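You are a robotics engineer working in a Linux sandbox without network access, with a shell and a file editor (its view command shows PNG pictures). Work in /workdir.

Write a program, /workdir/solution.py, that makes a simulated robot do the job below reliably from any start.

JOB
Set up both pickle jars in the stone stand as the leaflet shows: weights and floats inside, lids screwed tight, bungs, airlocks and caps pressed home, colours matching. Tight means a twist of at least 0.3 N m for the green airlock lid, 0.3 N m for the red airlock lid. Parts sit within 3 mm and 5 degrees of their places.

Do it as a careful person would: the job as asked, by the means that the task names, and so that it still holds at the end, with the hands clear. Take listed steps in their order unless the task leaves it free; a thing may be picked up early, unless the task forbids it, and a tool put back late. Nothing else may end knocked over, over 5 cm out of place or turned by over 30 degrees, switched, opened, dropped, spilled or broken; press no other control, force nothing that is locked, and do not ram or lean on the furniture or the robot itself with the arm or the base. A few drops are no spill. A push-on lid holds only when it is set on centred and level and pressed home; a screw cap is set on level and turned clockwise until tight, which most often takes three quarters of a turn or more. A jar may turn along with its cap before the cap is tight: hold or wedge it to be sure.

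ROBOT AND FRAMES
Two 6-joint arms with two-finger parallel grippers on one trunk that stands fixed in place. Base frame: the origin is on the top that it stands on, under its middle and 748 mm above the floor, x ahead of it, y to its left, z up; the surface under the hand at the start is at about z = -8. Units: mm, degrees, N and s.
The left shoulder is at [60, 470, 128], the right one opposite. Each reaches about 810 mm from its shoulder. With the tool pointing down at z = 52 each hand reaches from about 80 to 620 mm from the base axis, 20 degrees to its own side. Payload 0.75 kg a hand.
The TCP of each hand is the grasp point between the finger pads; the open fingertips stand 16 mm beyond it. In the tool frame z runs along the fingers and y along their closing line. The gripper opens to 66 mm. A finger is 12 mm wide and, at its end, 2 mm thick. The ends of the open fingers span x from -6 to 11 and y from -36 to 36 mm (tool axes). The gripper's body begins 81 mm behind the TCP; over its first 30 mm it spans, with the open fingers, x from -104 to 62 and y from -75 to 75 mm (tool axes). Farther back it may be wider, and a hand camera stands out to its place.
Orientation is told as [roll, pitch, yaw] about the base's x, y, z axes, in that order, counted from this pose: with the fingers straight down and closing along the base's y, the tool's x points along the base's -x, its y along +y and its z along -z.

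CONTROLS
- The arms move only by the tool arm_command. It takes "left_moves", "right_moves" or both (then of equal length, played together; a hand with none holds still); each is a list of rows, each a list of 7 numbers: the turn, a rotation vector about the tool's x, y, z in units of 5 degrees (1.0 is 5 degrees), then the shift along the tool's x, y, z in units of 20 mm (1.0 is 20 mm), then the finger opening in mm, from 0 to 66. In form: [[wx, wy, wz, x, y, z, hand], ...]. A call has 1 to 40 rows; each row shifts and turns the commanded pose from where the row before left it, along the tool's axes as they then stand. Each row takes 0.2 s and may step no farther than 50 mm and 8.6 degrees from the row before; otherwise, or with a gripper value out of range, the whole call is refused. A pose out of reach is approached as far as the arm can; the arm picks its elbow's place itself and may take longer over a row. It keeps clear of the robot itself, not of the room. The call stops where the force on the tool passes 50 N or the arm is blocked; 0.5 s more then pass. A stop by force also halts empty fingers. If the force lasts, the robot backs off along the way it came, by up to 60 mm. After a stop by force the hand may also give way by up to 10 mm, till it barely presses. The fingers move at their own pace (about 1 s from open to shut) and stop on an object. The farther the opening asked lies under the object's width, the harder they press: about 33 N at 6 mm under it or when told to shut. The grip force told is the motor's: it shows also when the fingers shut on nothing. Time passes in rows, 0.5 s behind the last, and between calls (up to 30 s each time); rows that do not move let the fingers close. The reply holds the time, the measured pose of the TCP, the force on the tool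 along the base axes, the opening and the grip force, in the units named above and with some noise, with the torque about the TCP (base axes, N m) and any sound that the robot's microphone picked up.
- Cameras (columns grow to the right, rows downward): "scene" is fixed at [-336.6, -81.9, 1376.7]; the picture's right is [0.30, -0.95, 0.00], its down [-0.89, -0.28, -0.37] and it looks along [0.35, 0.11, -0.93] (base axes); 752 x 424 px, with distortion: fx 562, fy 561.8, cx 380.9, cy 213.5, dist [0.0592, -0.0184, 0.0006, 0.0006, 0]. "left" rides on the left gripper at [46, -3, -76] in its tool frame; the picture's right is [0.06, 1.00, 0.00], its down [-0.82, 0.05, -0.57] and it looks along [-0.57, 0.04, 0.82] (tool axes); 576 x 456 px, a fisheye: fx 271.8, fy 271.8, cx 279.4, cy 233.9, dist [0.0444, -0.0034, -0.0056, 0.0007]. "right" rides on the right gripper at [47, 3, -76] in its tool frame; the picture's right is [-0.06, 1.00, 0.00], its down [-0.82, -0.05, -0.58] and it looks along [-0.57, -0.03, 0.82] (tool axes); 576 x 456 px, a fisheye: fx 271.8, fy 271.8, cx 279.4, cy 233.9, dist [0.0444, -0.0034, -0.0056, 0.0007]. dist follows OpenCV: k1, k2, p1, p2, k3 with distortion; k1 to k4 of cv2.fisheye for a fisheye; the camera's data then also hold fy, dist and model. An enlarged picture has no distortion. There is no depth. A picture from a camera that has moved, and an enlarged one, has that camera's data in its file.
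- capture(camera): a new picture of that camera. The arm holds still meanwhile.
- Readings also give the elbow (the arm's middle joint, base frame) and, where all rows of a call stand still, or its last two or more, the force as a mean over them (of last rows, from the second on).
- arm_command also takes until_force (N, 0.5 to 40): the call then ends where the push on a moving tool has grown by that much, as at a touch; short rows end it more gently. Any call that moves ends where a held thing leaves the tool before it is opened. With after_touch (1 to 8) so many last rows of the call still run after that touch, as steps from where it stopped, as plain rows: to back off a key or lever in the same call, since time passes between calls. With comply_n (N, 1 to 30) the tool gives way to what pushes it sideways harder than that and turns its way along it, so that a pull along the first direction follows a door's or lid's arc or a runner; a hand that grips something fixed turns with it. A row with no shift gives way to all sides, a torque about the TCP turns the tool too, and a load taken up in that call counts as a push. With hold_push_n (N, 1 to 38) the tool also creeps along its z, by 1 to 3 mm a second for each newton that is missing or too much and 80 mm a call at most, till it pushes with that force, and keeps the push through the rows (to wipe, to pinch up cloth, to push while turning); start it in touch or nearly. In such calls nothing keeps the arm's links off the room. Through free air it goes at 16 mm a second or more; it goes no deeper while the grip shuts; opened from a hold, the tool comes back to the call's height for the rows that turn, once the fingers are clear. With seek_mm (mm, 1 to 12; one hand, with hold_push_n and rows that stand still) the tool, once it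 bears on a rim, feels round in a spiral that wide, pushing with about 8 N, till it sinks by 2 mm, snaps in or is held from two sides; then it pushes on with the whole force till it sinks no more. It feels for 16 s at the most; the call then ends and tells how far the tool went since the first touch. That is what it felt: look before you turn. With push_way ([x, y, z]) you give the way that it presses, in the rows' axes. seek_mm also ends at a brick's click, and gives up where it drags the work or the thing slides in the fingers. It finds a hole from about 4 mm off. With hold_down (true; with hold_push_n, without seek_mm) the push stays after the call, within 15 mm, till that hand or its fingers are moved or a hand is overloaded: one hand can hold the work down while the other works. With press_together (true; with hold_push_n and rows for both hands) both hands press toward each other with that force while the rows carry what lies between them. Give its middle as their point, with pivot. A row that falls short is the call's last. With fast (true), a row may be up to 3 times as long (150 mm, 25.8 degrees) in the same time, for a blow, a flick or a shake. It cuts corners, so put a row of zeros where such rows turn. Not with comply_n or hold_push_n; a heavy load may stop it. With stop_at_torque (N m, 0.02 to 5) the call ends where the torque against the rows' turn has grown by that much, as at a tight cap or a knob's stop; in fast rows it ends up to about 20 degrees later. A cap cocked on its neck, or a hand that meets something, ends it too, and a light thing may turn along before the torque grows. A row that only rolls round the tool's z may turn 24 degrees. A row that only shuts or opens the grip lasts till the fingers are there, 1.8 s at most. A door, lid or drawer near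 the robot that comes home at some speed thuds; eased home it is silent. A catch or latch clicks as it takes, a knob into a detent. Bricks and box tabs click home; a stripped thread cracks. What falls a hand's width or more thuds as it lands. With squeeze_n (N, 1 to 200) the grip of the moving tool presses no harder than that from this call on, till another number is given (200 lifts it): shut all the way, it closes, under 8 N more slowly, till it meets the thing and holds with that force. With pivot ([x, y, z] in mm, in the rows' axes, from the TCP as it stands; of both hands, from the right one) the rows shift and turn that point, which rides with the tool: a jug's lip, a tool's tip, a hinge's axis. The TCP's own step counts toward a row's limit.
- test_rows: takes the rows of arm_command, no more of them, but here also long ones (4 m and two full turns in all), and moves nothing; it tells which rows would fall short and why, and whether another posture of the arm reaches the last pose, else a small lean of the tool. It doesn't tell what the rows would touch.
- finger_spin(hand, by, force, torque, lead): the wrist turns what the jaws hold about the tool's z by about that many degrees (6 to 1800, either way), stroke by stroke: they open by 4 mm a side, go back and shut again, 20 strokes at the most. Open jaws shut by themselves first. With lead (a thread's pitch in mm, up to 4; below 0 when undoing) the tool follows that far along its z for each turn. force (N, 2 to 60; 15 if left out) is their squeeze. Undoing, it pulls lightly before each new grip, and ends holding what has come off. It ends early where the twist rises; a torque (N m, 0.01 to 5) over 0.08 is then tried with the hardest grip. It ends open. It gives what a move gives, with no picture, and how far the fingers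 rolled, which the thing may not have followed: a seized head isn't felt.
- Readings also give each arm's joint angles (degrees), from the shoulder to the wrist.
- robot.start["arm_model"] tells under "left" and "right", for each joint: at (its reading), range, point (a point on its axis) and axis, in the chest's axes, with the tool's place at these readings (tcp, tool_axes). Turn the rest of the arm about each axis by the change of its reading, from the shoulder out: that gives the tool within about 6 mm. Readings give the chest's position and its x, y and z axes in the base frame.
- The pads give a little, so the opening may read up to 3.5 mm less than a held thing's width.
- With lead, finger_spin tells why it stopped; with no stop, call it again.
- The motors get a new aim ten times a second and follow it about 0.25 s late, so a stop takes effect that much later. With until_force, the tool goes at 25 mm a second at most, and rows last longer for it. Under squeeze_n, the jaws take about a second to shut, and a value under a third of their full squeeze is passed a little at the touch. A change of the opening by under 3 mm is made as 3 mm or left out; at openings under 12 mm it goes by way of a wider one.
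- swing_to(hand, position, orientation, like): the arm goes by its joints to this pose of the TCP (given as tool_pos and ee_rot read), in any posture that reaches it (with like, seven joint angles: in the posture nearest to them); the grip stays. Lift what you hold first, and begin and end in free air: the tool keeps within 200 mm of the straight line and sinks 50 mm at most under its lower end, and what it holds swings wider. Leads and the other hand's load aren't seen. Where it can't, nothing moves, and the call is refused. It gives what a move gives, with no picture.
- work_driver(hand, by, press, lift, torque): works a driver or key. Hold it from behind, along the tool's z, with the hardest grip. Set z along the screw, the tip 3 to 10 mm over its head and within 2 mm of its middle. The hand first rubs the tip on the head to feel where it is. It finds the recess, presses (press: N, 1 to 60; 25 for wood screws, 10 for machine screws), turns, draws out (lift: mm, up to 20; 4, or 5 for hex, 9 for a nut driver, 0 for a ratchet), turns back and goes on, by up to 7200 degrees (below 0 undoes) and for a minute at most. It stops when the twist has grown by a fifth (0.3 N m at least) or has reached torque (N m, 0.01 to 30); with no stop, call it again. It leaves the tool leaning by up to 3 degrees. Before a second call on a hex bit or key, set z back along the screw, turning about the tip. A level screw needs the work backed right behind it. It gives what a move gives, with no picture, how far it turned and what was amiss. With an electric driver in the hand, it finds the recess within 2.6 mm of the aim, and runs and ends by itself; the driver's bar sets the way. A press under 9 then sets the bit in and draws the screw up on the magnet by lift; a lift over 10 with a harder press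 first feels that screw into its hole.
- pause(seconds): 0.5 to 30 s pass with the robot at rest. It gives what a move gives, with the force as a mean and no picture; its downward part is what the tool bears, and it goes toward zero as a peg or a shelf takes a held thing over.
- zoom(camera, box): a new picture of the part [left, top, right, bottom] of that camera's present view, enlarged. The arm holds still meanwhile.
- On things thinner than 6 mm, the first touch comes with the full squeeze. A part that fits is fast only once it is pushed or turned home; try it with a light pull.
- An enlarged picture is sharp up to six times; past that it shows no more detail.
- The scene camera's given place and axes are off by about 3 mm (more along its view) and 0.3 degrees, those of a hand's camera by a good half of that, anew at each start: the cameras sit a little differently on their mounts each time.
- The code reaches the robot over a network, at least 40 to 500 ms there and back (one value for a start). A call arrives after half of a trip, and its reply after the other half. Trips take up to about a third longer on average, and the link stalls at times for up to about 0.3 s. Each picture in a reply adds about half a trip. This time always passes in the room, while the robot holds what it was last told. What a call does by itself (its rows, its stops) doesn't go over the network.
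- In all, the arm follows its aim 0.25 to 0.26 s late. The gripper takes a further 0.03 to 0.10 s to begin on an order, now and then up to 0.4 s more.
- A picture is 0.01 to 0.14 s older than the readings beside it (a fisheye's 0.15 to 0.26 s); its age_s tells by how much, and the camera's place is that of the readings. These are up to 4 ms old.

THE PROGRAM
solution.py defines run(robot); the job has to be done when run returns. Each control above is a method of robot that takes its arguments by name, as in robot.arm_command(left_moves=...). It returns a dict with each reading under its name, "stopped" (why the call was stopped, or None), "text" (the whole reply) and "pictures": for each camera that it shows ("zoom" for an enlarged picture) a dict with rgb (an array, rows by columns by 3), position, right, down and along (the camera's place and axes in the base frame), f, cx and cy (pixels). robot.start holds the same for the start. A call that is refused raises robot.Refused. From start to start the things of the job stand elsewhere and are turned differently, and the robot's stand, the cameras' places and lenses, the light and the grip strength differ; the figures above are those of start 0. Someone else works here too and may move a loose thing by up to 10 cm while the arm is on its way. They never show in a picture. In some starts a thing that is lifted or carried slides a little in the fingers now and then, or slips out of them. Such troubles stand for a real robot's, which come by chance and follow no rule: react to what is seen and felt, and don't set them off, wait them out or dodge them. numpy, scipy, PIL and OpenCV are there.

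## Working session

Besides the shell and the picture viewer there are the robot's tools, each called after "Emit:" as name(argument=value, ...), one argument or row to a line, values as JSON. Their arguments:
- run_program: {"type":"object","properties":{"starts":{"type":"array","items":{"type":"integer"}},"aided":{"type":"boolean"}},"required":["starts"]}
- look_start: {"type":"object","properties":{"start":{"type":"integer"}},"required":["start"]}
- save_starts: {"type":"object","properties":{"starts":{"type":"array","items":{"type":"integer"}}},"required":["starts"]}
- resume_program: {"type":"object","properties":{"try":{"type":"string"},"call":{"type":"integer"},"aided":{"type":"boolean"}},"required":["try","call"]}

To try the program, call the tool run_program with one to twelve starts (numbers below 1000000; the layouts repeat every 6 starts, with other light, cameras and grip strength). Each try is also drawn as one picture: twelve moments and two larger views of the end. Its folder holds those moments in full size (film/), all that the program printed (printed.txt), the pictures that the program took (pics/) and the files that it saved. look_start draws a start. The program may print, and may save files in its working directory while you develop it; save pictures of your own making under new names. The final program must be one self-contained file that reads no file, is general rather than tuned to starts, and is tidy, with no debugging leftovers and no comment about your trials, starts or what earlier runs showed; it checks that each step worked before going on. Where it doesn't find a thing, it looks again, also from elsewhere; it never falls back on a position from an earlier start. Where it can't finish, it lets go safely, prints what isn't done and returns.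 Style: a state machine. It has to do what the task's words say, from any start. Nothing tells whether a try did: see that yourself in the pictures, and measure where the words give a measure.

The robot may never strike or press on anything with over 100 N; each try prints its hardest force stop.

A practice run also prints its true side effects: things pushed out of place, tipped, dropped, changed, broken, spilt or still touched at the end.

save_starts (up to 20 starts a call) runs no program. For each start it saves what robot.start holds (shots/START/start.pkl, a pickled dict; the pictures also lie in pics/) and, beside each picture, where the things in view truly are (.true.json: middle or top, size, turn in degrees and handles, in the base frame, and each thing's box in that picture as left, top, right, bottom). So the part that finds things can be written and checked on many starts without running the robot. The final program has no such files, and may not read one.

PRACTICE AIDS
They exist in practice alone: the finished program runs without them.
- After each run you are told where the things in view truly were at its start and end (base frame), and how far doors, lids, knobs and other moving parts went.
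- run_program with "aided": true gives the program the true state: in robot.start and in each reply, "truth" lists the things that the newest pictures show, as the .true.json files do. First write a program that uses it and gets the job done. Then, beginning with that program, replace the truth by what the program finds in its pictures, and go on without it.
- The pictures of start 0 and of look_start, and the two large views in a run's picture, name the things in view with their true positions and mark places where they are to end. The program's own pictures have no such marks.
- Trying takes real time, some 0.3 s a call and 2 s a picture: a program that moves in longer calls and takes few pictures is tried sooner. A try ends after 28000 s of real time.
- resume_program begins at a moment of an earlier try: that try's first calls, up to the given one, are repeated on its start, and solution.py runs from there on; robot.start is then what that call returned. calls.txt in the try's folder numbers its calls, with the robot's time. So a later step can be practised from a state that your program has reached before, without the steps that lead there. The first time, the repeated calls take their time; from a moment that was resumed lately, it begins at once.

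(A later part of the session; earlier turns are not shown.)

Emit:
run_program(
  starts=[26,30,33,34,35,36,37,38,39,40],
  aided=true,
)

```text
start 26: the program crashed; ended at 0 s after 0 calls; force stops 0; side effects: none; picture: runs/024_start26/film.png
truly, at the start (base frame, mm): jar stand middle [164.0, 13.0, 10.0], turned -69.0 degrees; green tomato jar middle [236.0, 210.0, 69.0], turned -91.0 degrees; pickle weight middle [243.0, 320.0, 16.0], turned -91.0 degrees; airlock float middle [47.0, 270.0, 20.0], turned -91.0 degrees; red pepper jar middle [211.0, -168.0, 69.0], turned -94.0 degrees; pickle weight middle [208.0, -278.0, 16.0], turned -94.0 degrees; airlock float middle [17.0, -211.0, 20.0], turned -94.0 degrees; green airlock lid middle [141.0, 211.0, 14.0], turned -91.0 degrees; green bung middle [61.0, 207.0, 14.0], turned -91.0 degrees; green airlock middle [153.0, 326.0, 42.0], turned -91.0 degrees; green airlock cap middle [63.0, 333.0, 9.0], turned -91.0 degrees; red airlock lid middle [117.0, -160.0, 14.0], turned -94.0 degrees; red bung middle [37.0, -149.0, 14.0], turned -94.0 degrees; red airlock middle [118.0, -276.0, 42.0], turned -94.0 degrees; red airlock cap middle [27.0, -275.0, 9.0], turned -94.0 degrees; pickling leaflet middle [412.0, 0.0, 126.0], turned -99.0 degrees
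truly, at the end (base frame, mm): jar stand middle [164.0, 13.0, 10.0], turned -69.0 degrees; green tomato jar middle [236.0, 210.0, 69.0], turned -91.0 degrees; pickle weight middle [243.0, 320.0, 16.0], turned -91.0 degrees; airlock float middle [47.0, 270.0, 20.0], turned -91.0 degrees; red pepper jar middle [211.0, -168.0, 69.0], turned -94.0 degrees; pickle weight middle [208.0, -278.0, 16.0], turned -94.0 degrees; airlock float middle [17.0, -211.0, 20.0], turned -94.0 degrees; green airlock lid middle [141.0, 211.0, 14.0], turned -91.0 degrees; green bung middle [61.0, 207.0, 14.0], turned -91.0 degrees; green airlock middle [153.0, 326.0, 42.0], turned -91.0 degrees; green airlock cap middle [63.0, 333.0, 9.0], turned -91.0 degrees; red airlock lid middle [117.0, -160.0, 14.0], turned -94.0 degrees; red bung middle [37.0, -149.0, 14.0], turned -94.0 degrees; red airlock middle [118.0, -276.0, 42.0], turned -94.0 degrees; red airlock cap middle [27.0, -275.0, 9.0], turned -94.0 degrees; pickling leaflet middle [412.0, 0.0, 126.0], turned -99.0 degrees
Traceback (most recent call last):
  File "solution.py", line 1593, in run
    try: main(r)
         ~~~~^^^
  File "solution.py", line 1656, in main
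    dump((job,state.__name__),robot,f'{state.__name__} {job.part}')
    ~~~~^^^^^^^^^^^^^^^^^^^^^^^^^^^^^^^^^^^^^^^^^^^^^^^^^^^^^^^^^^^
  File "solution.py", line 1604, in dump
    note('== call',robot.n+robot.base,tag,'t',robot.last['clock'])
    ~~~~^^^^^^^^^^^^^^^^^^^^^^^^^^^^^^^^^^^^^^^^^^^^^^^^^^^^^^^^^^
  File "solution.py", line 1586, in note
    print(*a,file=_F,flush=True)
    ~~~~~^^^^^^^^^^^^^^^^^^^^^^^
TypeError: print() got an unexpected keyword argument 'file'

During handling of the above exception, another exception occurred:

Traceback (most recent call last):
  File "solution.py", line 1594, in run
    except Exception: print(traceback.format_exc())
                      ~~~~~^^^^^^^^^^^^^^^^^^^^^^^^
  File "solution.py", line 1589, in print
    note('!!',*a)
    ~~~~^^^^^^^^^
  File "solution.py", line 1586, in note
    print(*a,file=_F,flush=True)
    ~~~~~^^^^^^^^^^^^^^^^^^^^^^^
TypeError: print() got an unexpected keyword argument 'file'

start 30: the program crashed; ended at 0 s after 0 calls; force stops 0; side effects: none; picture: runs/024_start30/film.png
truly, at the start (base frame, mm): jar stand middle [149.0, 8.0, 9.0], turned -71.0 degrees; green tomato jar middle [254.0, 225.0, 68.0], turned -84.0 degrees; pickle weight middle [248.0, 335.0, 15.0], turned -84.0 degrees; airlock float middle [59.0, 264.0, 19.0], turned -84.0 degrees; red pepper jar middle [267.0, -188.0, 68.0], turned -94.0 degrees; pickle weight middle [264.0, -298.0, 15.0], turned -94.0 degrees; airlock float middle [74.0, -232.0, 19.0], turned -94.0 degrees; green airlock lid middle [159.0, 216.0, 13.0], turned -84.0 degrees; green bung middle [80.0, 203.0, 13.0], turned -84.0 degrees; green airlock middle [158.0, 331.0, 41.0], turned -84.0 degrees; green airlock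 cap middle [68.0, 329.0, 8.0], turned -84.0 degrees; red airlock lid middle [173.0, -181.0, 13.0], turned -94.0 degrees; red bung middle [93.0, -170.0, 13.0], turned -94.0 degrees; red airlock middle [174.0, -296.0, 41.0], turned -94.0 degrees; red airlock cap middle [84.0, -296.0, 8.0], turned -94.0 degrees; pickling leaflet middle [452.0, 32.0, 125.0], turned -86.0 degrees
truly, at the end (base frame, mm): jar stand middle [149.0, 8.0, 9.0], turned -71.0 degrees; green tomato jar middle [254.0, 225.0, 68.0], turned -84.0 degrees; pickle weight middle [248.0, 335.0, 15.0], turned -84.0 degrees; airlock float middle [59.0, 264.0, 19.0], turned -84.0 degrees; red pepper jar middle [267.0, -188.0, 68.0], turned -94.0 degrees; pickle weight middle [264.0, -298.0, 15.0], turned -94.0 degrees; airlock float middle [74.0, -232.0, 19.0], turned -94.0 degrees; green airlock lid middle [159.0, 216.0, 13.0], turned -84.0 degrees; green bung middle [80.0, 203.0, 13.0], turned -84.0 degrees; green airlock middle [158.0, 331.0, 41.0], turned -84.0 degrees; green airlock cap middle [68.0, 329.0, 8.0], turned -84.0 degrees; red airlock lid middle [173.0, -181.0, 13.0], turned -94.0 degrees; red bung middle [93.0, -170.0, 13.0], turned -94.0 degrees; red airlock middle [174.0, -296.0, 41.0], turned -94.0 degrees; red airlock cap middle [84.0, -296.0, 8.0], turned -94.0 degrees; pickling leaflet middle [452.0, 32.0, 125.0], turned -86.0 degrees
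Traceback (most recent call last):
  File "solution.py", line 1593, in run
    try: main(r)
         ~~~~^^^
  File "solution.py", line 1656, in main
    dump((job,state.__name__),robot,f'{state.__name__} {job.part}')
    ~~~~^^^^^^^^^^^^^^^^^^^^^^^^^^^^^^^^^^^^^^^^^^^^^^^^^^^^^^^^^^^
  File "solution.py", line 1604, in dump
    note('== call',robot.n+robot.base,tag,'t',robot.last['clock'])
    ~~~~^^^^^^^^^^^^^^^^^^^^^^^^^^^^^^^^^^^^^^^^^^^^^^^^^^^^^^^^^^
  File "solution.py", line 1586, in note
    print(*a,file=_F,flush=True)
    ~~~~~^^^^^^^^^^^^^^^^^^^^^^^
TypeError: print() got an unexpected keyword argument 'file'

During handling of the above exception, another exception occurred:

Traceback (most recent call last):
  File "solution.py", line 1594, in run
    except Exception: print(traceback.format_exc())
                      ~~~~~^^^^^^^^^^^^^^^^^^^^^^^^
  File "solution.py", line 1589, in print
    note('!!',*a)
    ~~~~^^^^^^^^^
  File "solution.py", line 1586, in note
    print(*a,file=_F,flush=True)
    ~~~~~^^^^^^^^^^^^^^^^^^^^^^^
TypeError: print() got an unexpected keyword argument 'file'

start 33: the program crashed; ended at 0 s after 0 calls; force stops 0; side effects: none; picture: runs/024_start33/film.png
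truly, at the start (base frame, mm): jar stand middle [223.0, -15.0, 11.0], turned -93.0 degrees; green tomato jar middle [262.0, 217.0, 70.0], turned -86.0 degrees; pickle weight middle [259.0, 327.0, 17.0], turned -86.0 degrees; airlock float middle [69.0, 261.0, 21.0], turned -86.0 degrees; red pepper jar middle [215.0, -189.0, 70.0], turned -88.0 degrees; pickle weight middle [224.0, -299.0, 17.0], turned -88.0 degrees; airlock float middle [28.0, -255.0, 21.0], turned -88.0 degrees; green airlock lid middle [168.0, 210.0, 15.0], turned -86.0 degrees; green bung middle [88.0, 199.0, 15.0], turned -86.0 degrees; green airlock middle [169.0, 325.0, 43.0], turned -86.0 degrees; green airlock cap middle [79.0, 325.0, 10.0], turned -86.0 degrees; red airlock lid middle [120.0, -193.0, 15.0], turned -88.0 degrees; red bung middle [40.0, -191.0, 15.0], turned -88.0 degrees; red airlock middle [135.0, -307.0, 43.0], turned -88.0 degrees; red airlock cap middle [45.0, -317.0, 10.0], turned -88.0 degrees; pickling leaflet middle [438.0, -36.0, 127.0], turned -101.0 degrees
truly, at the end (base frame, mm): jar stand middle [223.0, -15.0, 11.0], turned -93.0 degrees; green tomato jar middle [262.0, 217.0, 70.0], turned -86.0 degrees; pickle weight middle [259.0, 327.0, 17.0], turned -86.0 degrees; airlock float middle [69.0, 261.0, 21.0], turned -86.0 degrees; red pepper jar middle [215.0, -189.0, 70.0], turned -88.0 degrees; pickle weight middle [224.0, -299.0, 17.0], turned -88.0 degrees; airlock float middle [28.0, -255.0, 21.0], turned -88.0 degrees; green airlock lid middle [168.0, 210.0, 15.0], turned -86.0 degrees; green bung middle [88.0, 199.0, 15.0], turned -86.0 degrees; green airlock middle [169.0, 325.0, 43.0], turned -86.0 degrees; green airlock cap middle [79.0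, 325.0, 10.0], turned -86.0 degrees; red airlock lid middle [120.0, -193.0, 15.0], turned -88.0 degrees; red bung middle [40.0, -191.0, 15.0], turned -88.0 degrees; red airlock middle [135.0, -307.0, 43.0], turned -88.0 degrees; red airlock cap middle [45.0, -317.0, 10.0], turned -88.0 degrees; pickling leaflet middle [438.0, -36.0, 127.0], turned -101.0 degrees
Traceback (most recent call last):
  File "solution.py", line 1593, in run
    try: main(r)
         ~~~~^^^
  File "solution.py", line 1656, in main
    dump((job,state.__name__),robot,f'{state.__name__} {job.part}')
    ~~~~^^^^^^^^^^^^^^^^^^^^^^^^^^^^^^^^^^^^^^^^^^^^^^^^^^^^^^^^^^^
  File "solution.py", line 1604, in dump
    note('== call',robot.n+robot.base,tag,'t',robot.last['clock'])
    ~~~~^^^^^^^^^^^^^^^^^^^^^^^^^^^^^^^^^^^^^^^^^^^^^^^^^^^^^^^^^^
  File "solution.py", line 1586, in note
    print(*a,file=_F,flush=True)
    ~~~~~^^^^^^^^^^^^^^^^^^^^^^^
TypeError: print() got an unexpected keyword argument 'file'

During handling of the above exception, another exception occurred:

Traceback (most recent call last):
  File "solution.py", line 1594, in run
    except Exception: print(traceback.format_exc())
                      ~~~~~^^^^^^^^^^^^^^^^^^^^^^^^
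  File "solution.py", line 1589, in print
    note('!!',*a)
    ~~~~^^^^^^^^^
  File "solution.py", line 1586, in note
    print(*a,file=_F,flush=True)
    ~~~~~^^^^^^^^^^^^^^^^^^^^^^^
TypeError: print() got an unexpected keyword argument 'file'

start 34: the program crashed; ended at 0 s after 0 calls; force stops 0; side effects: none; picture: runs/024_start34/film.png
truly, at the start (base frame, mm): jar stand middle [168.0, -22.0, 13.0], turned -82.0 degrees; green tomato jar middle [194.0, 178.0, 72.0], turned -85.0 degrees; pickle weight middle [190.0, 288.0, 19.0], turned -85.0 degrees; airlock float middle [0.0, 220.0, 23.0], turned -85.0 degrees; red pepper jar middle [191.0, -202.0, 72.0], turned -92.0 degrees; pickle weight middle [193.0, -312.0, 19.0], turned -92.0 degrees; airlock float middle [0.0, -254.0, 23.0], turned -92.0 degrees; green airlock lid middle [99.0, 170.0, 17.0], turned -85.0 degrees; green bung middle [20.0, 158.0, 16.0], turned -85.0 degrees; green airlock middle [100.0, 285.0, 44.0], turned -85.0 degrees; green airlock cap middle [10.0, 284.0, 12.0], turned -85.0 degrees; red airlock lid middle [97.0, -199.0, 17.0], turned -92.0 degrees; red bung middle [17.0, -191.0, 16.0], turned -92.0 degrees; red airlock middle [103.0, -314.0, 44.0], turned -92.0 degrees; red airlock cap middle [13.0, -317.0, 12.0], turned -92.0 degrees; pickling leaflet middle [381.0, -1.0, 129.0], turned -91.0 degrees
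truly, at the end (base frame, mm): jar stand middle [168.0, -22.0, 13.0], turned -82.0 degrees; green tomato jar middle [194.0, 178.0, 72.0], turned -85.0 degrees; pickle weight middle [190.0, 288.0, 19.0], turned -85.0 degrees; airlock float middle [0.0, 220.0, 23.0], turned -85.0 degrees; red pepper jar middle [191.0, -202.0, 72.0], turned -92.0 degrees; pickle weight middle [193.0, -312.0, 19.0], turned -92.0 degrees; airlock float middle [0.0, -254.0, 23.0], turned -92.0 degrees; green airlock lid middle [99.0, 170.0, 17.0], turned -85.0 degrees; green bung middle [20.0, 158.0, 16.0], turned -85.0 degrees; green airlock middle [100.0, 285.0, 44.0], turned -85.0 degrees; green airlock cap middle [10.0, 284.0, 12.0], turned -85.0 degrees; red airlock lid middle [97.0, -199.0, 17.0], turned -92.0 degrees; red bung middle [17.0, -191.0, 16.0], turned -92.0 degrees; red airlock middle [103.0, -314.0, 44.0], turned -92.0 degrees; red airlock cap middle [13.0, -317.0, 12.0], turned -92.0 degrees; pickling leaflet middle [381.0, -1.0, 129.0], turned -91.0 degrees
Traceback (most recent call last):
  File "solution.py", line 1593, in run
    try: main(r)
         ~~~~^^^
  File "solution.py", line 1656, in main
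    dump((job,state.__name__),robot,f'{state.__name__} {job.part}')
    ~~~~^^^^^^^^^^^^^^^^^^^^^^^^^^^^^^^^^^^^^^^^^^^^^^^^^^^^^^^^^^^
  File "solution.py", line 1604, in dump
    note('== call',robot.n+robot.base,tag,'t',robot.last['clock'])
    ~~~~^^^^^^^^^^^^^^^^^^^^^^^^^^^^^^^^^^^^^^^^^^^^^^^^^^^^^^^^^^
  File "solution.py", line 1586, in note
    print(*a,file=_F,flush=True)
    ~~~~~^^^^^^^^^^^^^^^^^^^^^^^
TypeError: print() got an unexpected keyword argument 'file'

During handling of the above exception, another exception occurred:

Traceback (most recent call last):
  File "solution.py", line 1594, in run
    except Exception: print(traceback.format_exc())
                      ~~~~~^^^^^^^^^^^^^^^^^^^^^^^^
  File "solution.py", line 1589, in print
    note('!!',*a)
    ~~~~^^^^^^^^^
  File "solution.py", line 1586, in note
    print(*a,file=_F,flush=True)
    ~~~~~^^^^^^^^^^^^^^^^^^^^^^^
TypeError: print() got an unexpected keyword argument 'file'

start 35: the program crashed; ended at 0 s after 0 calls; force stops 0; side effects: none; picture: runs/024_start35/film.png
truly, at the start (base frame, mm): jar stand middle [130.0, -1.0, 11.0], turned -101.0 degrees; green tomato jar middle [227.0, 190.0, 70.0], turned -89.0 degrees; pickle weight middle [231.0, 300.0, 17.0], turned -89.0 degrees; airlock float middle [37.0, 245.0, 21.0], turned -89.0 degrees; red pepper jar middle [210.0, -191.0, 70.0], turned -100.0 degrees; pickle weight middle [197.0, -300.0, 17.0], turned -100.0 degrees; airlock float middle [13.0, -216.0, 21.0], turned -100.0 degrees; green airlock lid middle [133.0, 188.0, 15.0], turned -89.0 degrees; green airlock middle [141.0, 304.0, 43.0], turned -89.0 degrees; green airlock cap middle [51.0, 308.0, 10.0], turned -89.0 degrees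; red airlock lid middle [116.0, -175.0, 15.0], turned -100.0 degrees; red bung middle [38.0, -157.0, 15.0], turned -100.0 degrees; red airlock middle [107.0, -290.0, 43.0], turned -100.0 degrees; red airlock cap middle [17.0, -281.0, 10.0], turned -100.0 degrees; pickling leaflet middle [432.0, -45.0, 127.0], turned -94.0 degrees; tomato board middle [137.0, 243.0, 9.0], turned -89.0 degrees
truly, at the end (base frame, mm): jar stand middle [130.0, -1.0, 11.0], turned -101.0 degrees; green tomato jar middle [227.0, 190.0, 70.0], turned -89.0 degrees; pickle weight middle [231.0, 300.0, 17.0], turned -89.0 degrees; airlock float middle [37.0, 245.0, 21.0], turned -89.0 degrees; red pepper jar middle [210.0, -191.0, 70.0], turned -100.0 degrees; pickle weight middle [197.0, -300.0, 17.0], turned -100.0 degrees; airlock float middle [13.0, -216.0, 21.0], turned -100.0 degrees; green airlock lid middle [133.0, 188.0, 15.0], turned -89.0 degrees; green airlock middle [141.0, 304.0, 43.0], turned -89.0 degrees; green airlock cap middle [51.0, 308.0, 10.0], turned -89.0 degrees; red airlock lid middle [116.0, -175.0, 15.0], turned -100.0 degrees; red bung middle [38.0, -157.0, 15.0], turned -100.0 degrees; red airlock middle [107.0, -290.0, 43.0], turned -100.0 degrees; red airlock cap middle [17.0, -281.0, 10.0], turned -100.0 degrees; pickling leaflet middle [432.0, -45.0, 127.0], turned -94.0 degrees; tomato board middle [137.0, 243.0, 9.0], turned -89.0 degrees
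Traceback (most recent call last):
  File "solution.py", line 1593, in run
    try: main(r)
         ~~~~^^^
  File "solution.py", line 1656, in main
    dump((job,state.__name__),robot,f'{state.__name__} {job.part}')
    ~~~~^^^^^^^^^^^^^^^^^^^^^^^^^^^^^^^^^^^^^^^^^^^^^^^^^^^^^^^^^^^
  File "solution.py", line 1604, in dump
    note('== call',robot.n+robot.base,tag,'t',robot.last['clock'])
    ~~~~^^^^^^^^^^^^^^^^^^^^^^^^^^^^^^^^^^^^^^^^^^^^^^^^^^^^^^^^^^
  File "solution.py", line 1586, in note
    print(*a,file=_F,flush=True)
    ~~~~~^^^^^^^^^^^^^^^^^^^^^^^
TypeError: print() got an unexpected keyword argument 'file'

During handling of the above exception, another exception occurred:

Traceback (most recent call last):
  File "solution.py", line 1594, in run
    except Exception: print(traceback.format_exc())
                      ~~~~~^^^^^^^^^^^^^^^^^^^^^^^^
  File "solution.py", line 1589, in print
    note('!!',*a)
    ~~~~^^^^^^^^^
  File "solution.py", line 1586, in note
    print(*a,file=_F,flush=True)
    ~~~~~^^^^^^^^^^^^^^^^^^^^^^^
TypeError: print() got an unexpected keyword argument 'file'

start 36: the program crashed; ended at 0 s after 0 calls; force stops 0; side effects: none; picture: runs/024_start36/film.png
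truly, at the start (base frame, mm): jar stand middle [149.0, 8.0, 9.0], turned -71.0 degrees; green tomato jar middle [254.0, 225.0, 68.0], turned -84.0 degrees; pickle weight middle [248.0, 335.0, 15.0], turned -84.0 degrees; airlock float middle [59.0, 264.0, 19.0], turned -84.0 degrees; red pepper jar middle [267.0, -188.0, 68.0], turned -94.0 degrees; pickle weight middle [264.0, -298.0, 15.0], turned -94.0 degrees; airlock float middle [74.0, -232.0, 19.0], turned -94.0 degrees; green airlock lid middle [159.0, 216.0, 13.0], turned -84.0 degrees; green bung middle [80.0, 203.0, 13.0], turned -84.0 degrees; green airlock middle [158.0, 331.0, 41.0], turned -84.0 degrees; green airlock cap middle [68.0, 328.0, 8.0], turned -84.0 degrees; red airlock lid middle [173.0, -181.0, 13.0], turned -94.0 degrees; red bung middle [93.0, -170.0, 13.0], turned -94.0 degrees; red airlock middle [174.0, -296.0, 41.0], turned -94.0 degrees; red airlock cap middle [84.0, -296.0, 8.0], turned -94.0 degrees; pickling leaflet middle [452.0, 32.0, 125.0], turned -86.0 degrees
truly, at the end (base frame, mm): jar stand middle [149.0, 8.0, 9.0], turned -71.0 degrees; green tomato jar middle [254.0, 225.0, 68.0], turned -84.0 degrees; pickle weight middle [248.0, 335.0, 15.0], turned -84.0 degrees; airlock float middle [59.0, 264.0, 19.0], turned -84.0 degrees; red pepper jar middle [267.0, -188.0, 68.0], turned -94.0 degrees; pickle weight middle [264.0, -298.0, 15.0], turned -94.0 degrees; airlock float middle [74.0, -232.0, 19.0], turned -94.0 degrees; green airlock lid middle [159.0, 216.0, 13.0], turned -84.0 degrees; green bung middle [80.0, 203.0, 13.0], turned -84.0 degrees; green airlock middle [158.0, 331.0, 41.0], turned -84.0 degrees; green airlock cap middle [68.0, 328.0,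 8.0], turned -84.0 degrees; red airlock lid middle [173.0, -181.0, 13.0], turned -94.0 degrees; red bung middle [93.0, -170.0, 13.0], turned -94.0 degrees; red airlock middle [174.0, -296.0, 41.0], turned -94.0 degrees; red airlock cap middle [84.0, -296.0, 8.0], turned -94.0 degrees; pickling leaflet middle [452.0, 32.0, 125.0], turned -86.0 degrees
Traceback (most recent call last):
  File "solution.py", line 1593, in run
    try: main(r)
         ~~~~^^^
  File "solution.py", line 1656, in main
    dump((job,state.__name__),robot,f'{state.__name__} {job.part}')
    ~~~~^^^^^^^^^^^^^^^^^^^^^^^^^^^^^^^^^^^^^^^^^^^^^^^^^^^^^^^^^^^
  File "solution.py", line 1604, in dump
    note('== call',robot.n+robot.base,tag,'t',robot.last['clock'])
    ~~~~^^^^^^^^^^^^^^^^^^^^^^^^^^^^^^^^^^^^^^^^^^^^^^^^^^^^^^^^^^
  File "solution.py", line 1586, in note
    print(*a,file=_F,flush=True)
    ~~~~~^^^^^^^^^^^^^^^^^^^^^^^
TypeError: print() got an unexpected keyword argument 'file'

During handling of the above exception, another exception occurred:

Traceback (most recent call last):
  File "solution.py", line 1594, in run
    except Exception: print(traceback.format_exc())
                      ~~~~~^^^^^^^^^^^^^^^^^^^^^^^^
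  File "solution.py", line 1589, in print
    note('!!',*a)
    ~~~~^^^^^^^^^
  File "solution.py", line 1586, in note
    print(*a,file=_F,flush=True)
    ~~~~~^^^^^^^^^^^^^^^^^^^^^^^
TypeError: print() got an unexpected keyword argument 'file'

start 37: the program crashed; ended at 0 s after 0 calls; force stops 0; side effects: none; picture: runs/024_start37/film.png
truly, at the start (base frame, mm): jar stand middle [158.0, -9.0, 13.0], turned -68.0 degrees; green tomato jar middle [217.0, 181.0, 72.0], turned -87.0 degrees; pickle weight middle [215.0, 291.0, 19.0], turned -87.0 degrees; airlock float middle [24.0, 228.0, 23.0], turned -87.0 degrees; red pepper jar middle [281.0, -193.0, 72.0], turned -86.0 degrees; pickle weight middle [293.0, -302.0, 19.0], turned -86.0 degrees; airlock float middle [95.0, -263.0, 23.0], turned -86.0 degrees; green airlock lid middle [122.0, 175.0, 17.0], turned -87.0 degrees; green bung middle [42.0, 166.0, 16.0], turned -87.0 degrees; green airlock middle [125.0, 291.0, 44.0], turned -87.0 degrees; green airlock cap middle [35.0, 291.0, 12.0], turned -87.0 degrees; red airlock lid middle [186.0, -199.0, 17.0], turned -86.0 degrees; red bung middle [106.0, -199.0, 16.0], turned -86.0 degrees; red airlock middle [203.0, -313.0, 44.0], turned -86.0 degrees; red airlock cap middle [114.0, -325.0, 12.0], turned -86.0 degrees; pickling leaflet middle [430.0, -45.0, 128.0], turned -84.0 degrees
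truly, at the end (base frame, mm): jar stand middle [158.0, -9.0, 13.0], turned -68.0 degrees; green tomato jar middle [217.0, 181.0, 72.0], turned -87.0 degrees; pickle weight middle [215.0, 291.0, 19.0], turned -87.0 degrees; airlock float middle [24.0, 228.0, 23.0], turned -87.0 degrees; red pepper jar middle [281.0, -193.0, 72.0], turned -86.0 degrees; pickle weight middle [293.0, -302.0, 19.0], turned -86.0 degrees; airlock float middle [95.0, -263.0, 23.0], turned -86.0 degrees; green airlock lid middle [122.0, 175.0, 17.0], turned -87.0 degrees; green bung middle [42.0, 166.0, 16.0], turned -87.0 degrees; green airlock middle [125.0, 291.0, 44.0], turned -87.0 degrees; green airlock cap middle [35.0, 291.0, 12.0], turned -87.0 degrees; red airlock lid middle [186.0, -199.0, 17.0], turned -86.0 degrees; red bung middle [106.0, -199.0, 16.0], turned -86.0 degrees; red airlock middle [203.0, -313.0, 44.0], turned -86.0 degrees; red airlock cap middle [114.0, -325.0, 12.0], turned -86.0 degrees; pickling leaflet middle [430.0, -45.0, 128.0], turned -84.0 degrees
Traceback (most recent call last):
  File "solution.py", line 1593, in run
    try: main(r)
         ~~~~^^^
  File "solution.py", line 1656, in main
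    dump((job,state.__name__),robot,f'{state.__name__} {job.part}')
    ~~~~^^^^^^^^^^^^^^^^^^^^^^^^^^^^^^^^^^^^^^^^^^^^^^^^^^^^^^^^^^^
  File "solution.py", line 1604, in dump
    note('== call',robot.n+robot.base,tag,'t',robot.last['clock'])
    ~~~~^^^^^^^^^^^^^^^^^^^^^^^^^^^^^^^^^^^^^^^^^^^^^^^^^^^^^^^^^^
  File "solution.py", line 1586, in note
    print(*a,file=_F,flush=True)
    ~~~~~^^^^^^^^^^^^^^^^^^^^^^^
TypeError: print() got an unexpected keyword argument 'file'

During handling of the above exception, another exception occurred:

Traceback (most recent call last):
  File "solution.py", line 1594, in run
    except Exception: print(traceback.format_exc())
                      ~~~~~^^^^^^^^^^^^^^^^^^^^^^^^
  File "solution.py", line 1589, in print
    note('!!',*a)
    ~~~~^^^^^^^^^
  File "solution.py", line 1586, in note
    print(*a,file=_F,flush=True)
    ~~~~~^^^^^^^^^^^^^^^^^^^^^^^
TypeError: print() got an unexpected keyword argument 'file'

start 38: the program crashed; ended at 0 s after 0 calls; force stops 0; side effects: none; picture: runs/024_start38/film.png
truly, at the start (base frame, mm): jar stand middle [164.0, 13.0, 10.0], turned -69.0 degrees; green tomato jar middle [236.0, 210.0, 69.0], turned -91.0 degrees; pickle weight middle [243.0, 320.0, 16.0], turned -91.0 degrees; airlock float middle [47.0, 270.0, 20.0], turned -91.0 degrees; red pepper jar middle [211.0, -168.0, 69.0], turned -94.0 degrees; pickle weight middle [208.0, -278.0, 16.0], turned -94.0 degrees; airlock float middle [17.0, -211.0, 20.0], turned -94.0 degrees; green airlock lid middle [141.0, 211.0, 14.0], turned -91.0 degrees; green bung middle [61.0, 207.0, 14.0], turned -91.0 degrees; green airlock middle [153.0, 326.0, 42.0], turned -91.0 degrees; green airlock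 cap middle [63.0, 333.0, 9.0], turned -91.0 degrees; red airlock lid middle [117.0, -160.0, 14.0], turned -94.0 degrees; red bung middle [37.0, -149.0, 14.0], turned -94.0 degrees; red airlock middle [118.0, -276.0, 42.0], turned -94.0 degrees; red airlock cap middle [27.0, -275.0, 9.0], turned -94.0 degrees; checked towel middle [288.0, -589.0, 15.0], its own corners [[260.0, -579.0, -6.0], [386.0, -541.0, -6.0], [389.0, -631.0, -6.0], [138.0, -678.0, -6.0]], 23% lying open
truly, at the end (base frame, mm): jar stand middle [164.0, 13.0, 10.0], turned -69.0 degrees; green tomato jar middle [236.0, 210.0, 69.0], turned -91.0 degrees; pickle weight middle [243.0, 320.0, 16.0], turned -91.0 degrees; airlock float middle [47.0, 270.0, 20.0], turned -91.0 degrees; red pepper jar middle [211.0, -168.0, 69.0], turned -94.0 degrees; pickle weight middle [208.0, -278.0, 16.0], turned -94.0 degrees; airlock float middle [17.0, -211.0, 20.0], turned -94.0 degrees; green airlock lid middle [141.0, 211.0, 14.0], turned -91.0 degrees; green bung middle [61.0, 207.0, 14.0], turned -91.0 degrees; green airlock middle [153.0, 326.0, 42.0], turned -91.0 degrees; green airlock cap middle [63.0, 333.0, 9.0], turned -91.0 degrees; red airlock lid middle [117.0, -160.0, 14.0], turned -94.0 degrees; red bung middle [37.0, -149.0, 14.0], turned -94.0 degrees; red airlock middle [118.0, -276.0, 42.0], turned -94.0 degrees; red airlock cap middle [27.0, -275.0, 9.0], turned -94.0 degrees; checked towel middle [288.0, -589.0, 15.0], its own corners [[260.0, -579.0, -6.0], [386.0, -541.0, -6.0], [389.0, -631.0, -6.0], [138.0, -678.0, -6.0]], 23% lying open
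Traceback (most recent call last):
  File "solution.py", line 1593, in run
    try: main(r)
         ~~~~^^^
  File "solution.py", line 1656, in main
    dump((job,state.__name__),robot,f'{state.__name__} {job.part}')
    ~~~~^^^^^^^^^^^^^^^^^^^^^^^^^^^^^^^^^^^^^^^^^^^^^^^^^^^^^^^^^^^
  File "solution.py", line 1604, in dump
    note('== call',robot.n+robot.base,tag,'t',robot.last['clock'])
    ~~~~^^^^^^^^^^^^^^^^^^^^^^^^^^^^^^^^^^^^^^^^^^^^^^^^^^^^^^^^^^
  File "solution.py", line 1586, in note
    print(*a,file=_F,flush=True)
    ~~~~~^^^^^^^^^^^^^^^^^^^^^^^
TypeError: print() got an unexpected keyword argument 'file'

During handling of the above exception, another exception occurred:

Traceback (most recent call last):
  File "solution.py", line 1594, in run
    except Exception: print(traceback.format_exc())
                      ~~~~~^^^^^^^^^^^^^^^^^^^^^^^^
  File "solution.py", line 1589, in print
    note('!!',*a)
    ~~~~^^^^^^^^^
  File "solution.py", line 1586, in note
    print(*a,file=_F,flush=True)
    ~~~~~^^^^^^^^^^^^^^^^^^^^^^^
TypeError: print() got an unexpected keyword argument 'file'

start 39: the program crashed; ended at 0 s after 0 calls; force stops 0; side effects: none; picture: runs/024_start39/film.png
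truly, at the start (base frame, mm): jar stand middle [223.0, -15.0, 11.0], turned -93.0 degrees; green tomato jar middle [262.0, 217.0, 70.0], turned -86.0 degrees; pickle weight middle [259.0, 327.0, 17.0], turned -86.0 degrees; airlock float middle [69.0, 261.0, 21.0], turned -86.0 degrees; red pepper jar middle [215.0, -189.0, 70.0], turned -88.0 degrees; pickle weight middle [224.0, -299.0, 17.0], turned -88.0 degrees; airlock float middle [28.0, -255.0, 21.0], turned -88.0 degrees; green airlock lid middle [168.0, 210.0, 15.0], turned -86.0 degrees; green bung middle [88.0, 199.0, 15.0], turned -86.0 degrees; green airlock middle [169.0, 325.0, 43.0], turned -86.0 degrees; green airlock cap middle [79.0, 325.0, 10.0], turned -86.0 degrees; red airlock lid middle [120.0, -193.0, 15.0], turned -88.0 degrees; red bung middle [40.0, -191.0, 15.0], turned -88.0 degrees; red airlock middle [135.0, -307.0, 43.0], turned -88.0 degrees; red airlock cap middle [45.0, -317.0, 10.0], turned -88.0 degrees; pickling leaflet middle [438.0, -36.0, 127.0], turned -101.0 degrees
truly, at the end (base frame, mm): jar stand middle [223.0, -15.0, 11.0], turned -93.0 degrees; green tomato jar middle [262.0, 217.0, 70.0], turned -86.0 degrees; pickle weight middle [259.0, 327.0, 17.0], turned -86.0 degrees; airlock float middle [69.0, 261.0, 21.0], turned -86.0 degrees; red pepper jar middle [215.0, -189.0, 70.0], turned -88.0 degrees; pickle weight middle [224.0, -299.0, 17.0], turned -88.0 degrees; airlock float middle [28.0, -255.0, 21.0], turned -88.0 degrees; green airlock lid middle [168.0, 210.0, 15.0], turned -86.0 degrees; green bung middle [88.0, 199.0, 15.0], turned -86.0 degrees; green airlock middle [169.0, 325.0, 43.0], turned -86.0 degrees; green airlock cap middle [79.0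, 325.0, 10.0], turned -86.0 degrees; red airlock lid middle [120.0, -193.0, 15.0], turned -88.0 degrees; red bung middle [40.0, -191.0, 15.0], turned -88.0 degrees; red airlock middle [135.0, -307.0, 43.0], turned -88.0 degrees; red airlock cap middle [45.0, -317.0, 10.0], turned -88.0 degrees; pickling leaflet middle [438.0, -36.0, 127.0], turned -101.0 degrees
Traceback (most recent call last):
  File "solution.py", line 1593, in run
    try: main(r)
         ~~~~^^^
  File "solution.py", line 1656, in main
    dump((job,state.__name__),robot,f'{state.__name__} {job.part}')
    ~~~~^^^^^^^^^^^^^^^^^^^^^^^^^^^^^^^^^^^^^^^^^^^^^^^^^^^^^^^^^^^
  File "solution.py", line 1604, in dump
    note('== call',robot.n+robot.base,tag,'t',robot.last['clock'])
    ~~~~^^^^^^^^^^^^^^^^^^^^^^^^^^^^^^^^^^^^^^^^^^^^^^^^^^^^^^^^^^
  File "solution.py", line 1586, in note
    print(*a,file=_F,flush=True)
    ~~~~~^^^^^^^^^^^^^^^^^^^^^^^
TypeError: print() got an unexpected keyword argument 'file'

During handling of the above exception, another exception occurred:

Traceback (most recent call last):
  File "solution.py", line 1594, in run
    except Exception: print(traceback.format_exc())
                      ~~~~~^^^^^^^^^^^^^^^^^^^^^^^^
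  File "solution.py", line 1589, in print
    note('!!',*a)
    ~~~~^^^^^^^^^
  File "solution.py", line 1586, in note
    print(*a,file=_F,flush=True)
    ~~~~~^^^^^^^^^^^^^^^^^^^^^^^
TypeError: print() got an unexpected keyword argument 'file'

start 40: the program crashed; ended at 0 s after 0 calls; force stops 0; side effects: none; picture: runs/024_start40/film.png
truly, at the start (base frame, mm): jar stand middle [168.0, -22.0, 13.0], turned -82.0 degrees; green tomato jar middle [194.0, 178.0, 72.0], turned -85.0 degrees; pickle weight middle [190.0, 288.0, 19.0], turned -85.0 degrees; airlock float middle [0.0, 220.0, 23.0], turned -85.0 degrees; red pepper jar middle [191.0, -202.0, 72.0], turned -92.0 degrees; pickle weight middle [193.0, -312.0, 19.0], turned -92.0 degrees; airlock float middle [0.0, -254.0, 23.0], turned -92.0 degrees; green airlock lid middle [99.0, 170.0, 17.0], turned -85.0 degrees; green bung middle [20.0, 158.0, 16.0], turned -85.0 degrees; green airlock middle [100.0, 285.0, 44.0], turned -85.0 degrees; green airlock cap middle [10.0, 284.0, 12.0], turned -85.0 degrees; red airlock lid middle [97.0, -199.0, 17.0], turned -92.0 degrees; red bung middle [17.0, -191.0, 16.0], turned -92.0 degrees; red airlock middle [103.0, -314.0, 44.0], turned -92.0 degrees; red airlock cap middle [13.0, -317.0, 12.0], turned -92.0 degrees; pickling leaflet middle [381.0, -1.0, 129.0], turned -91.0 degrees
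truly, at the end (base frame, mm): jar stand middle [168.0, -22.0, 13.0], turned -82.0 degrees; green tomato jar middle [194.0, 178.0, 72.0], turned -85.0 degrees; pickle weight middle [190.0, 288.0, 19.0], turned -85.0 degrees; airlock float middle [0.0, 220.0, 23.0], turned -85.0 degrees; red pepper jar middle [191.0, -202.0, 72.0], turned -92.0 degrees; pickle weight middle [193.0, -312.0, 19.0], turned -92.0 degrees; airlock float middle [0.0, -254.0, 23.0], turned -92.0 degrees; green airlock lid middle [99.0, 170.0, 17.0], turned -85.0 degrees; green bung middle [20.0, 158.0, 16.0], turned -85.0 degrees; green airlock middle [100.0, 285.0, 44.0], turned -85.0 degrees; green airlock cap middle [10.0, 284.0, 12.0], turned -85.0 degrees; red airlock lid middle [97.0, -199.0, 17.0], turned -92.0 degrees; red bung middle [17.0, -191.0, 16.0], turned -92.0 degrees; red airlock middle [103.0, -314.0, 44.0], turned -92.0 degrees; red airlock cap middle [13.0, -317.0, 12.0], turned -92.0 degrees; pickling leaflet middle [381.0, -1.0, 129.0], turned -91.0 degrees
Traceback (most recent call last):
  File "solution.py", line 1593, in run
    try: main(r)
         ~~~~^^^
  File "solution.py", line 1656, in main
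    dump((job,state.__name__),robot,f'{state.__name__} {job.part}')
    ~~~~^^^^^^^^^^^^^^^^^^^^^^^^^^^^^^^^^^^^^^^^^^^^^^^^^^^^^^^^^^^
  File "solution.py", line 1604, in dump
    note('== call',robot.n+robot.base,tag,'t',robot.last['clock'])
    ~~~~^^^^^^^^^^^^^^^^^^^^^^^^^^^^^^^^^^^^^^^^^^^^^^^^^^^^^^^^^^
  File "solution.py", line 1586, in note
    print(*a,file=_F,flush=True)
    ~~~~~^^^^^^^^^^^^^^^^^^^^^^^
TypeError: print() got an unexpected keyword argument 'file'

During handling of the above exception, another exception occurred:

Traceback (most recent call last):
  File "solution.py", line 1594, in run
    except Exception: print(traceback.format_exc())
                      ~~~~~^^^^^^^^^^^^^^^^^^^^^^^^
  File "solution.py", line 1589, in print
    note('!!',*a)
    ~~~~^^^^^^^^^
  File "solution.py", line 1586, in note
    print(*a,file=_F,flush=True)
    ~~~~~^^^^^^^^^^^^^^^^^^^^^^^
TypeError: print() got an unexpected keyword argument 'file'
```

```bash
cd /workdir && cat my/devhead.py && echo ------- && cat my/full.py && echo ------ && cat my/build.sh && wc -l src/*.py && ls runs | tail -20
```

```text
# ======== DEV ========
import pickle, time as _time, traceback
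np.set_printoptions(suppress=True,linewidth=200,precision=2)
class Rec:
    def __init__(s,robot): s._r=robot; s.start=robot.start; s.Refused=robot.Refused; s.log=[('start',{},robot.start)]; s.n=0; s.last=robot.start; s.truth={}; s._t(robot.start)
    def _t(s,r):
        for t in r.get('truth') or []:
            if 'size' in t: s.truth[(t['name'],t['centre'][1]>0 if t['name'] in('pickle weight','airlock float') else None)]=t
    def __getattr__(s,name):
        if name.startswith('__'): raise AttributeError(name)
        def f(**kw):
            r=getattr(s._r,name)(**kw); s.n+=1; s._t(r)
            if 'clock' in r: s.last=r
            c=dict(r); c['pictures']={k:{a:b for a,b in p.items() if a!='rgb'} for k,p in r.get('pictures',{}).items()}
            s.log.append((name,kw,c)); return r
        return f
    def save(s): pickle.dump(s.log,open('log.pkl','wb'))
_F=None
def note(*a):
    global _F
    if _F is None: _F=open('notes.txt','w')
    print(*a,file=_F,flush=True)
import builtins
def print(*a):
    note('!!',*a)
    if not str(a[0]).startswith(('green','red')): builtins.print(str(a[0])[-300:])
def run(robot):
    r=Rec(robot)
    try: main(r)
    except Exception: print(traceback.format_exc())
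    finally: r.save()
class _P(pickle.Pickler):
    def persistent_id(s,o):
        if isinstance(o,Rec): return ('rec',)
        if isinstance(o,type) and globals().get(o.__name__) is o: return ('cls',o.__name__)
        if isinstance(o,Shape): return ('shape',[k for k in SHAPES if SHAPES[k] is o][0])
        if isinstance(o,np.ndarray) and o.ndim==3 and o.shape[0]>300: return ('img',)
def dump(obj,robot,tag):
    with open(f'state_{robot.n+robot.base}.pkl','wb') as f: _P(f).dump(obj)
    note('== call',robot.n+robot.base,tag,'t',robot.last['clock'])
def load(path,robot):
    class U(pickle.Unpickler):
        def persistent_load(s,p): return robot if p[0]=='rec' else None if p[0]=='img' else globals()[p[1]] if p[0]=='cls' else SHAPES[p[1]]
    robot.base=int(path.split('_')[-1][:-4])
    return U(open(path,'rb')).load()
Rec.base=0
def tname(t):
    if t.kind=='stand': return ('jar stand',None)
    if t.kind in('weight','float'): return ({'weight':'pickle weight','float':'airlock float'}[t.kind],t.colour=='green')
    return (t.colour+' '+{'jar':{'green':'tomato jar','red':'pepper jar'}[t.colour],'lid':'airlock lid','cap':'airlock cap'}.get(t.kind,t.kind),None)
def tru(robot,t):
    u=robot.truth.get(tname(t))
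    return np.full(5,np.nan) if u is None else np.array([*u['centre'],u.get('yaw',0),u.get('tilt',0)],float)
def draw(w,v,things,name):
    im=np.clip(v.rgb[:,:,::-1],0,255).astype(np.uint8).copy()
    for t in things:
        if not t.known: continue
        f=Fit(v,t.shape,w.in_camera(v,t,w.belief.x),np.eye(6),w.screens(v,t))
        for u in v.project(carry(f.pose,f.points)): cv2.circle(im,tuple(u.round().astype(int)),1,(255,0,255) if t.holder is None else (255,255,0),-1)
    cv2.imwrite(name+'.jpg',im)
-------
RESUME=None; STOP=None
import os
if os.path.exists('/workdir/my/resume.txt'): exec(open('/workdir/my/resume.txt').read())
def main(robot):
    N=lambda:robot.n+robot.base
    obs=World.observe; log=[]; want=[]
    def observe(w,v,t,slack=None):
        f=w.match(v,t)[2] if t in want else None; r=obs(w,v,t,slack)
        if t in want: log.append(f'{t.kind}:{str(r)[0]}'+(f' {f.support:.2f}/{f.share:.2f} s{f.surprise:.1f}'+(f' c{f.colour_share(t.looks):.1f}' if not r else '') if f else ''))
        w.lastview=v; return r
    World.observe=observe
    lk=Job.look
    def look(j,*a,**k):
        log.clear(); want[:]=a; r=lk(j,*a,**k); want.clear(); note('  look',N(),*log); v=j.world.__dict__.pop('lastview'); draw(j.world,v,j.world.in_view(v),f'v{N():03d}_{j.part.kind}'); return r
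    Job.look=look
    st=Job.seat; last=['']
    def seat(j,h): P=j.in_socket(); last[0]=f'{(P[:3,3]-(0,0,h)).round(1)} tilt {tilt_of(P):.1f}'+(f' turned {j.turned:.0f} twist {j.twist:.2f}' if j.turned else ''); st(j,h)
    Job.seat=seat
    snd=Arm.send
    def send(a,aims,rest,**o):
        r=snd(a,aims,rest,**o); j=J[0]; s=''
        if j.part is not None and j.part.known and j.stand.known and j.kit.base_of(j.part).known and a is j.arm:
            P=j.in_socket()
            if np.linalg.norm(P[:2,3])<12 and j.part.holder: s=f'sock {np.r_[j.socket()[:2,:2]@P[:2,3],P[2,3]].round(1)} tilt {tilt_of(P):.1f}'
        note('    mv',N(),a.side[0],len(aims)-1,s or a.pose[:3,3].round(1),f'yaw {yaw_of(a.pose):.0f} F',a.force.round(),f'T {a.torque[2]:.2f} op {a.opening}',tru(robot,j.part) if j.part is not None and j.part.colour and robot.truth else '',robot.last.get('heard') or '',(r or '')[:70]); return r
    Arm.send=send
    if RESUME: job,name=load(RESUME,robot); state=getattr(job,name)
    else: job=Job(robot); state=job.survey
    J=[job]
    while state is not None:
        job.world.__dict__.pop('lastview',None)
        dump((job,state.__name__),robot,f'{state.__name__} {job.part}')
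        if STOP and STOP(job,state.__name__): break
        if state.__name__=='next_part' and job.part in (job.kit.done if job.kit else []): note('## placed',job.part,last[0],f'setbacks {job.setbacks}')
        n=job.setbacks; state=job.advance(state)
        if job.setbacks>n: note('## SETBACK',N())
------
#!/bin/bash
# build.sh            -> final ;  build.sh devfile... -> dev build
cd /workdir
if [ $# = 0 ]; then cat src/[a-z]_*.py > solution.py; else cat src/[a-z]_*.py my/devhead.py "$@" > solution.py; fi
python3 -m py_compile solution.py && rm -rf __pycache__
   97 src/a_head.py
  345 src/b_vision.py
  344 src/c_world.py
  181 src/d_arm.py
   69 src/e_room.py
  527 src/f_job.py
 1563 total
022_start25
022_start3
023_start22
023_start26
023_start27
023_start28
023_start29
023_start30
023_start31
023_start32
024_start26
024_start30
024_start33
024_start34
024_start35
024_start36
024_start37
024_start38
024_start39
024_start40
```

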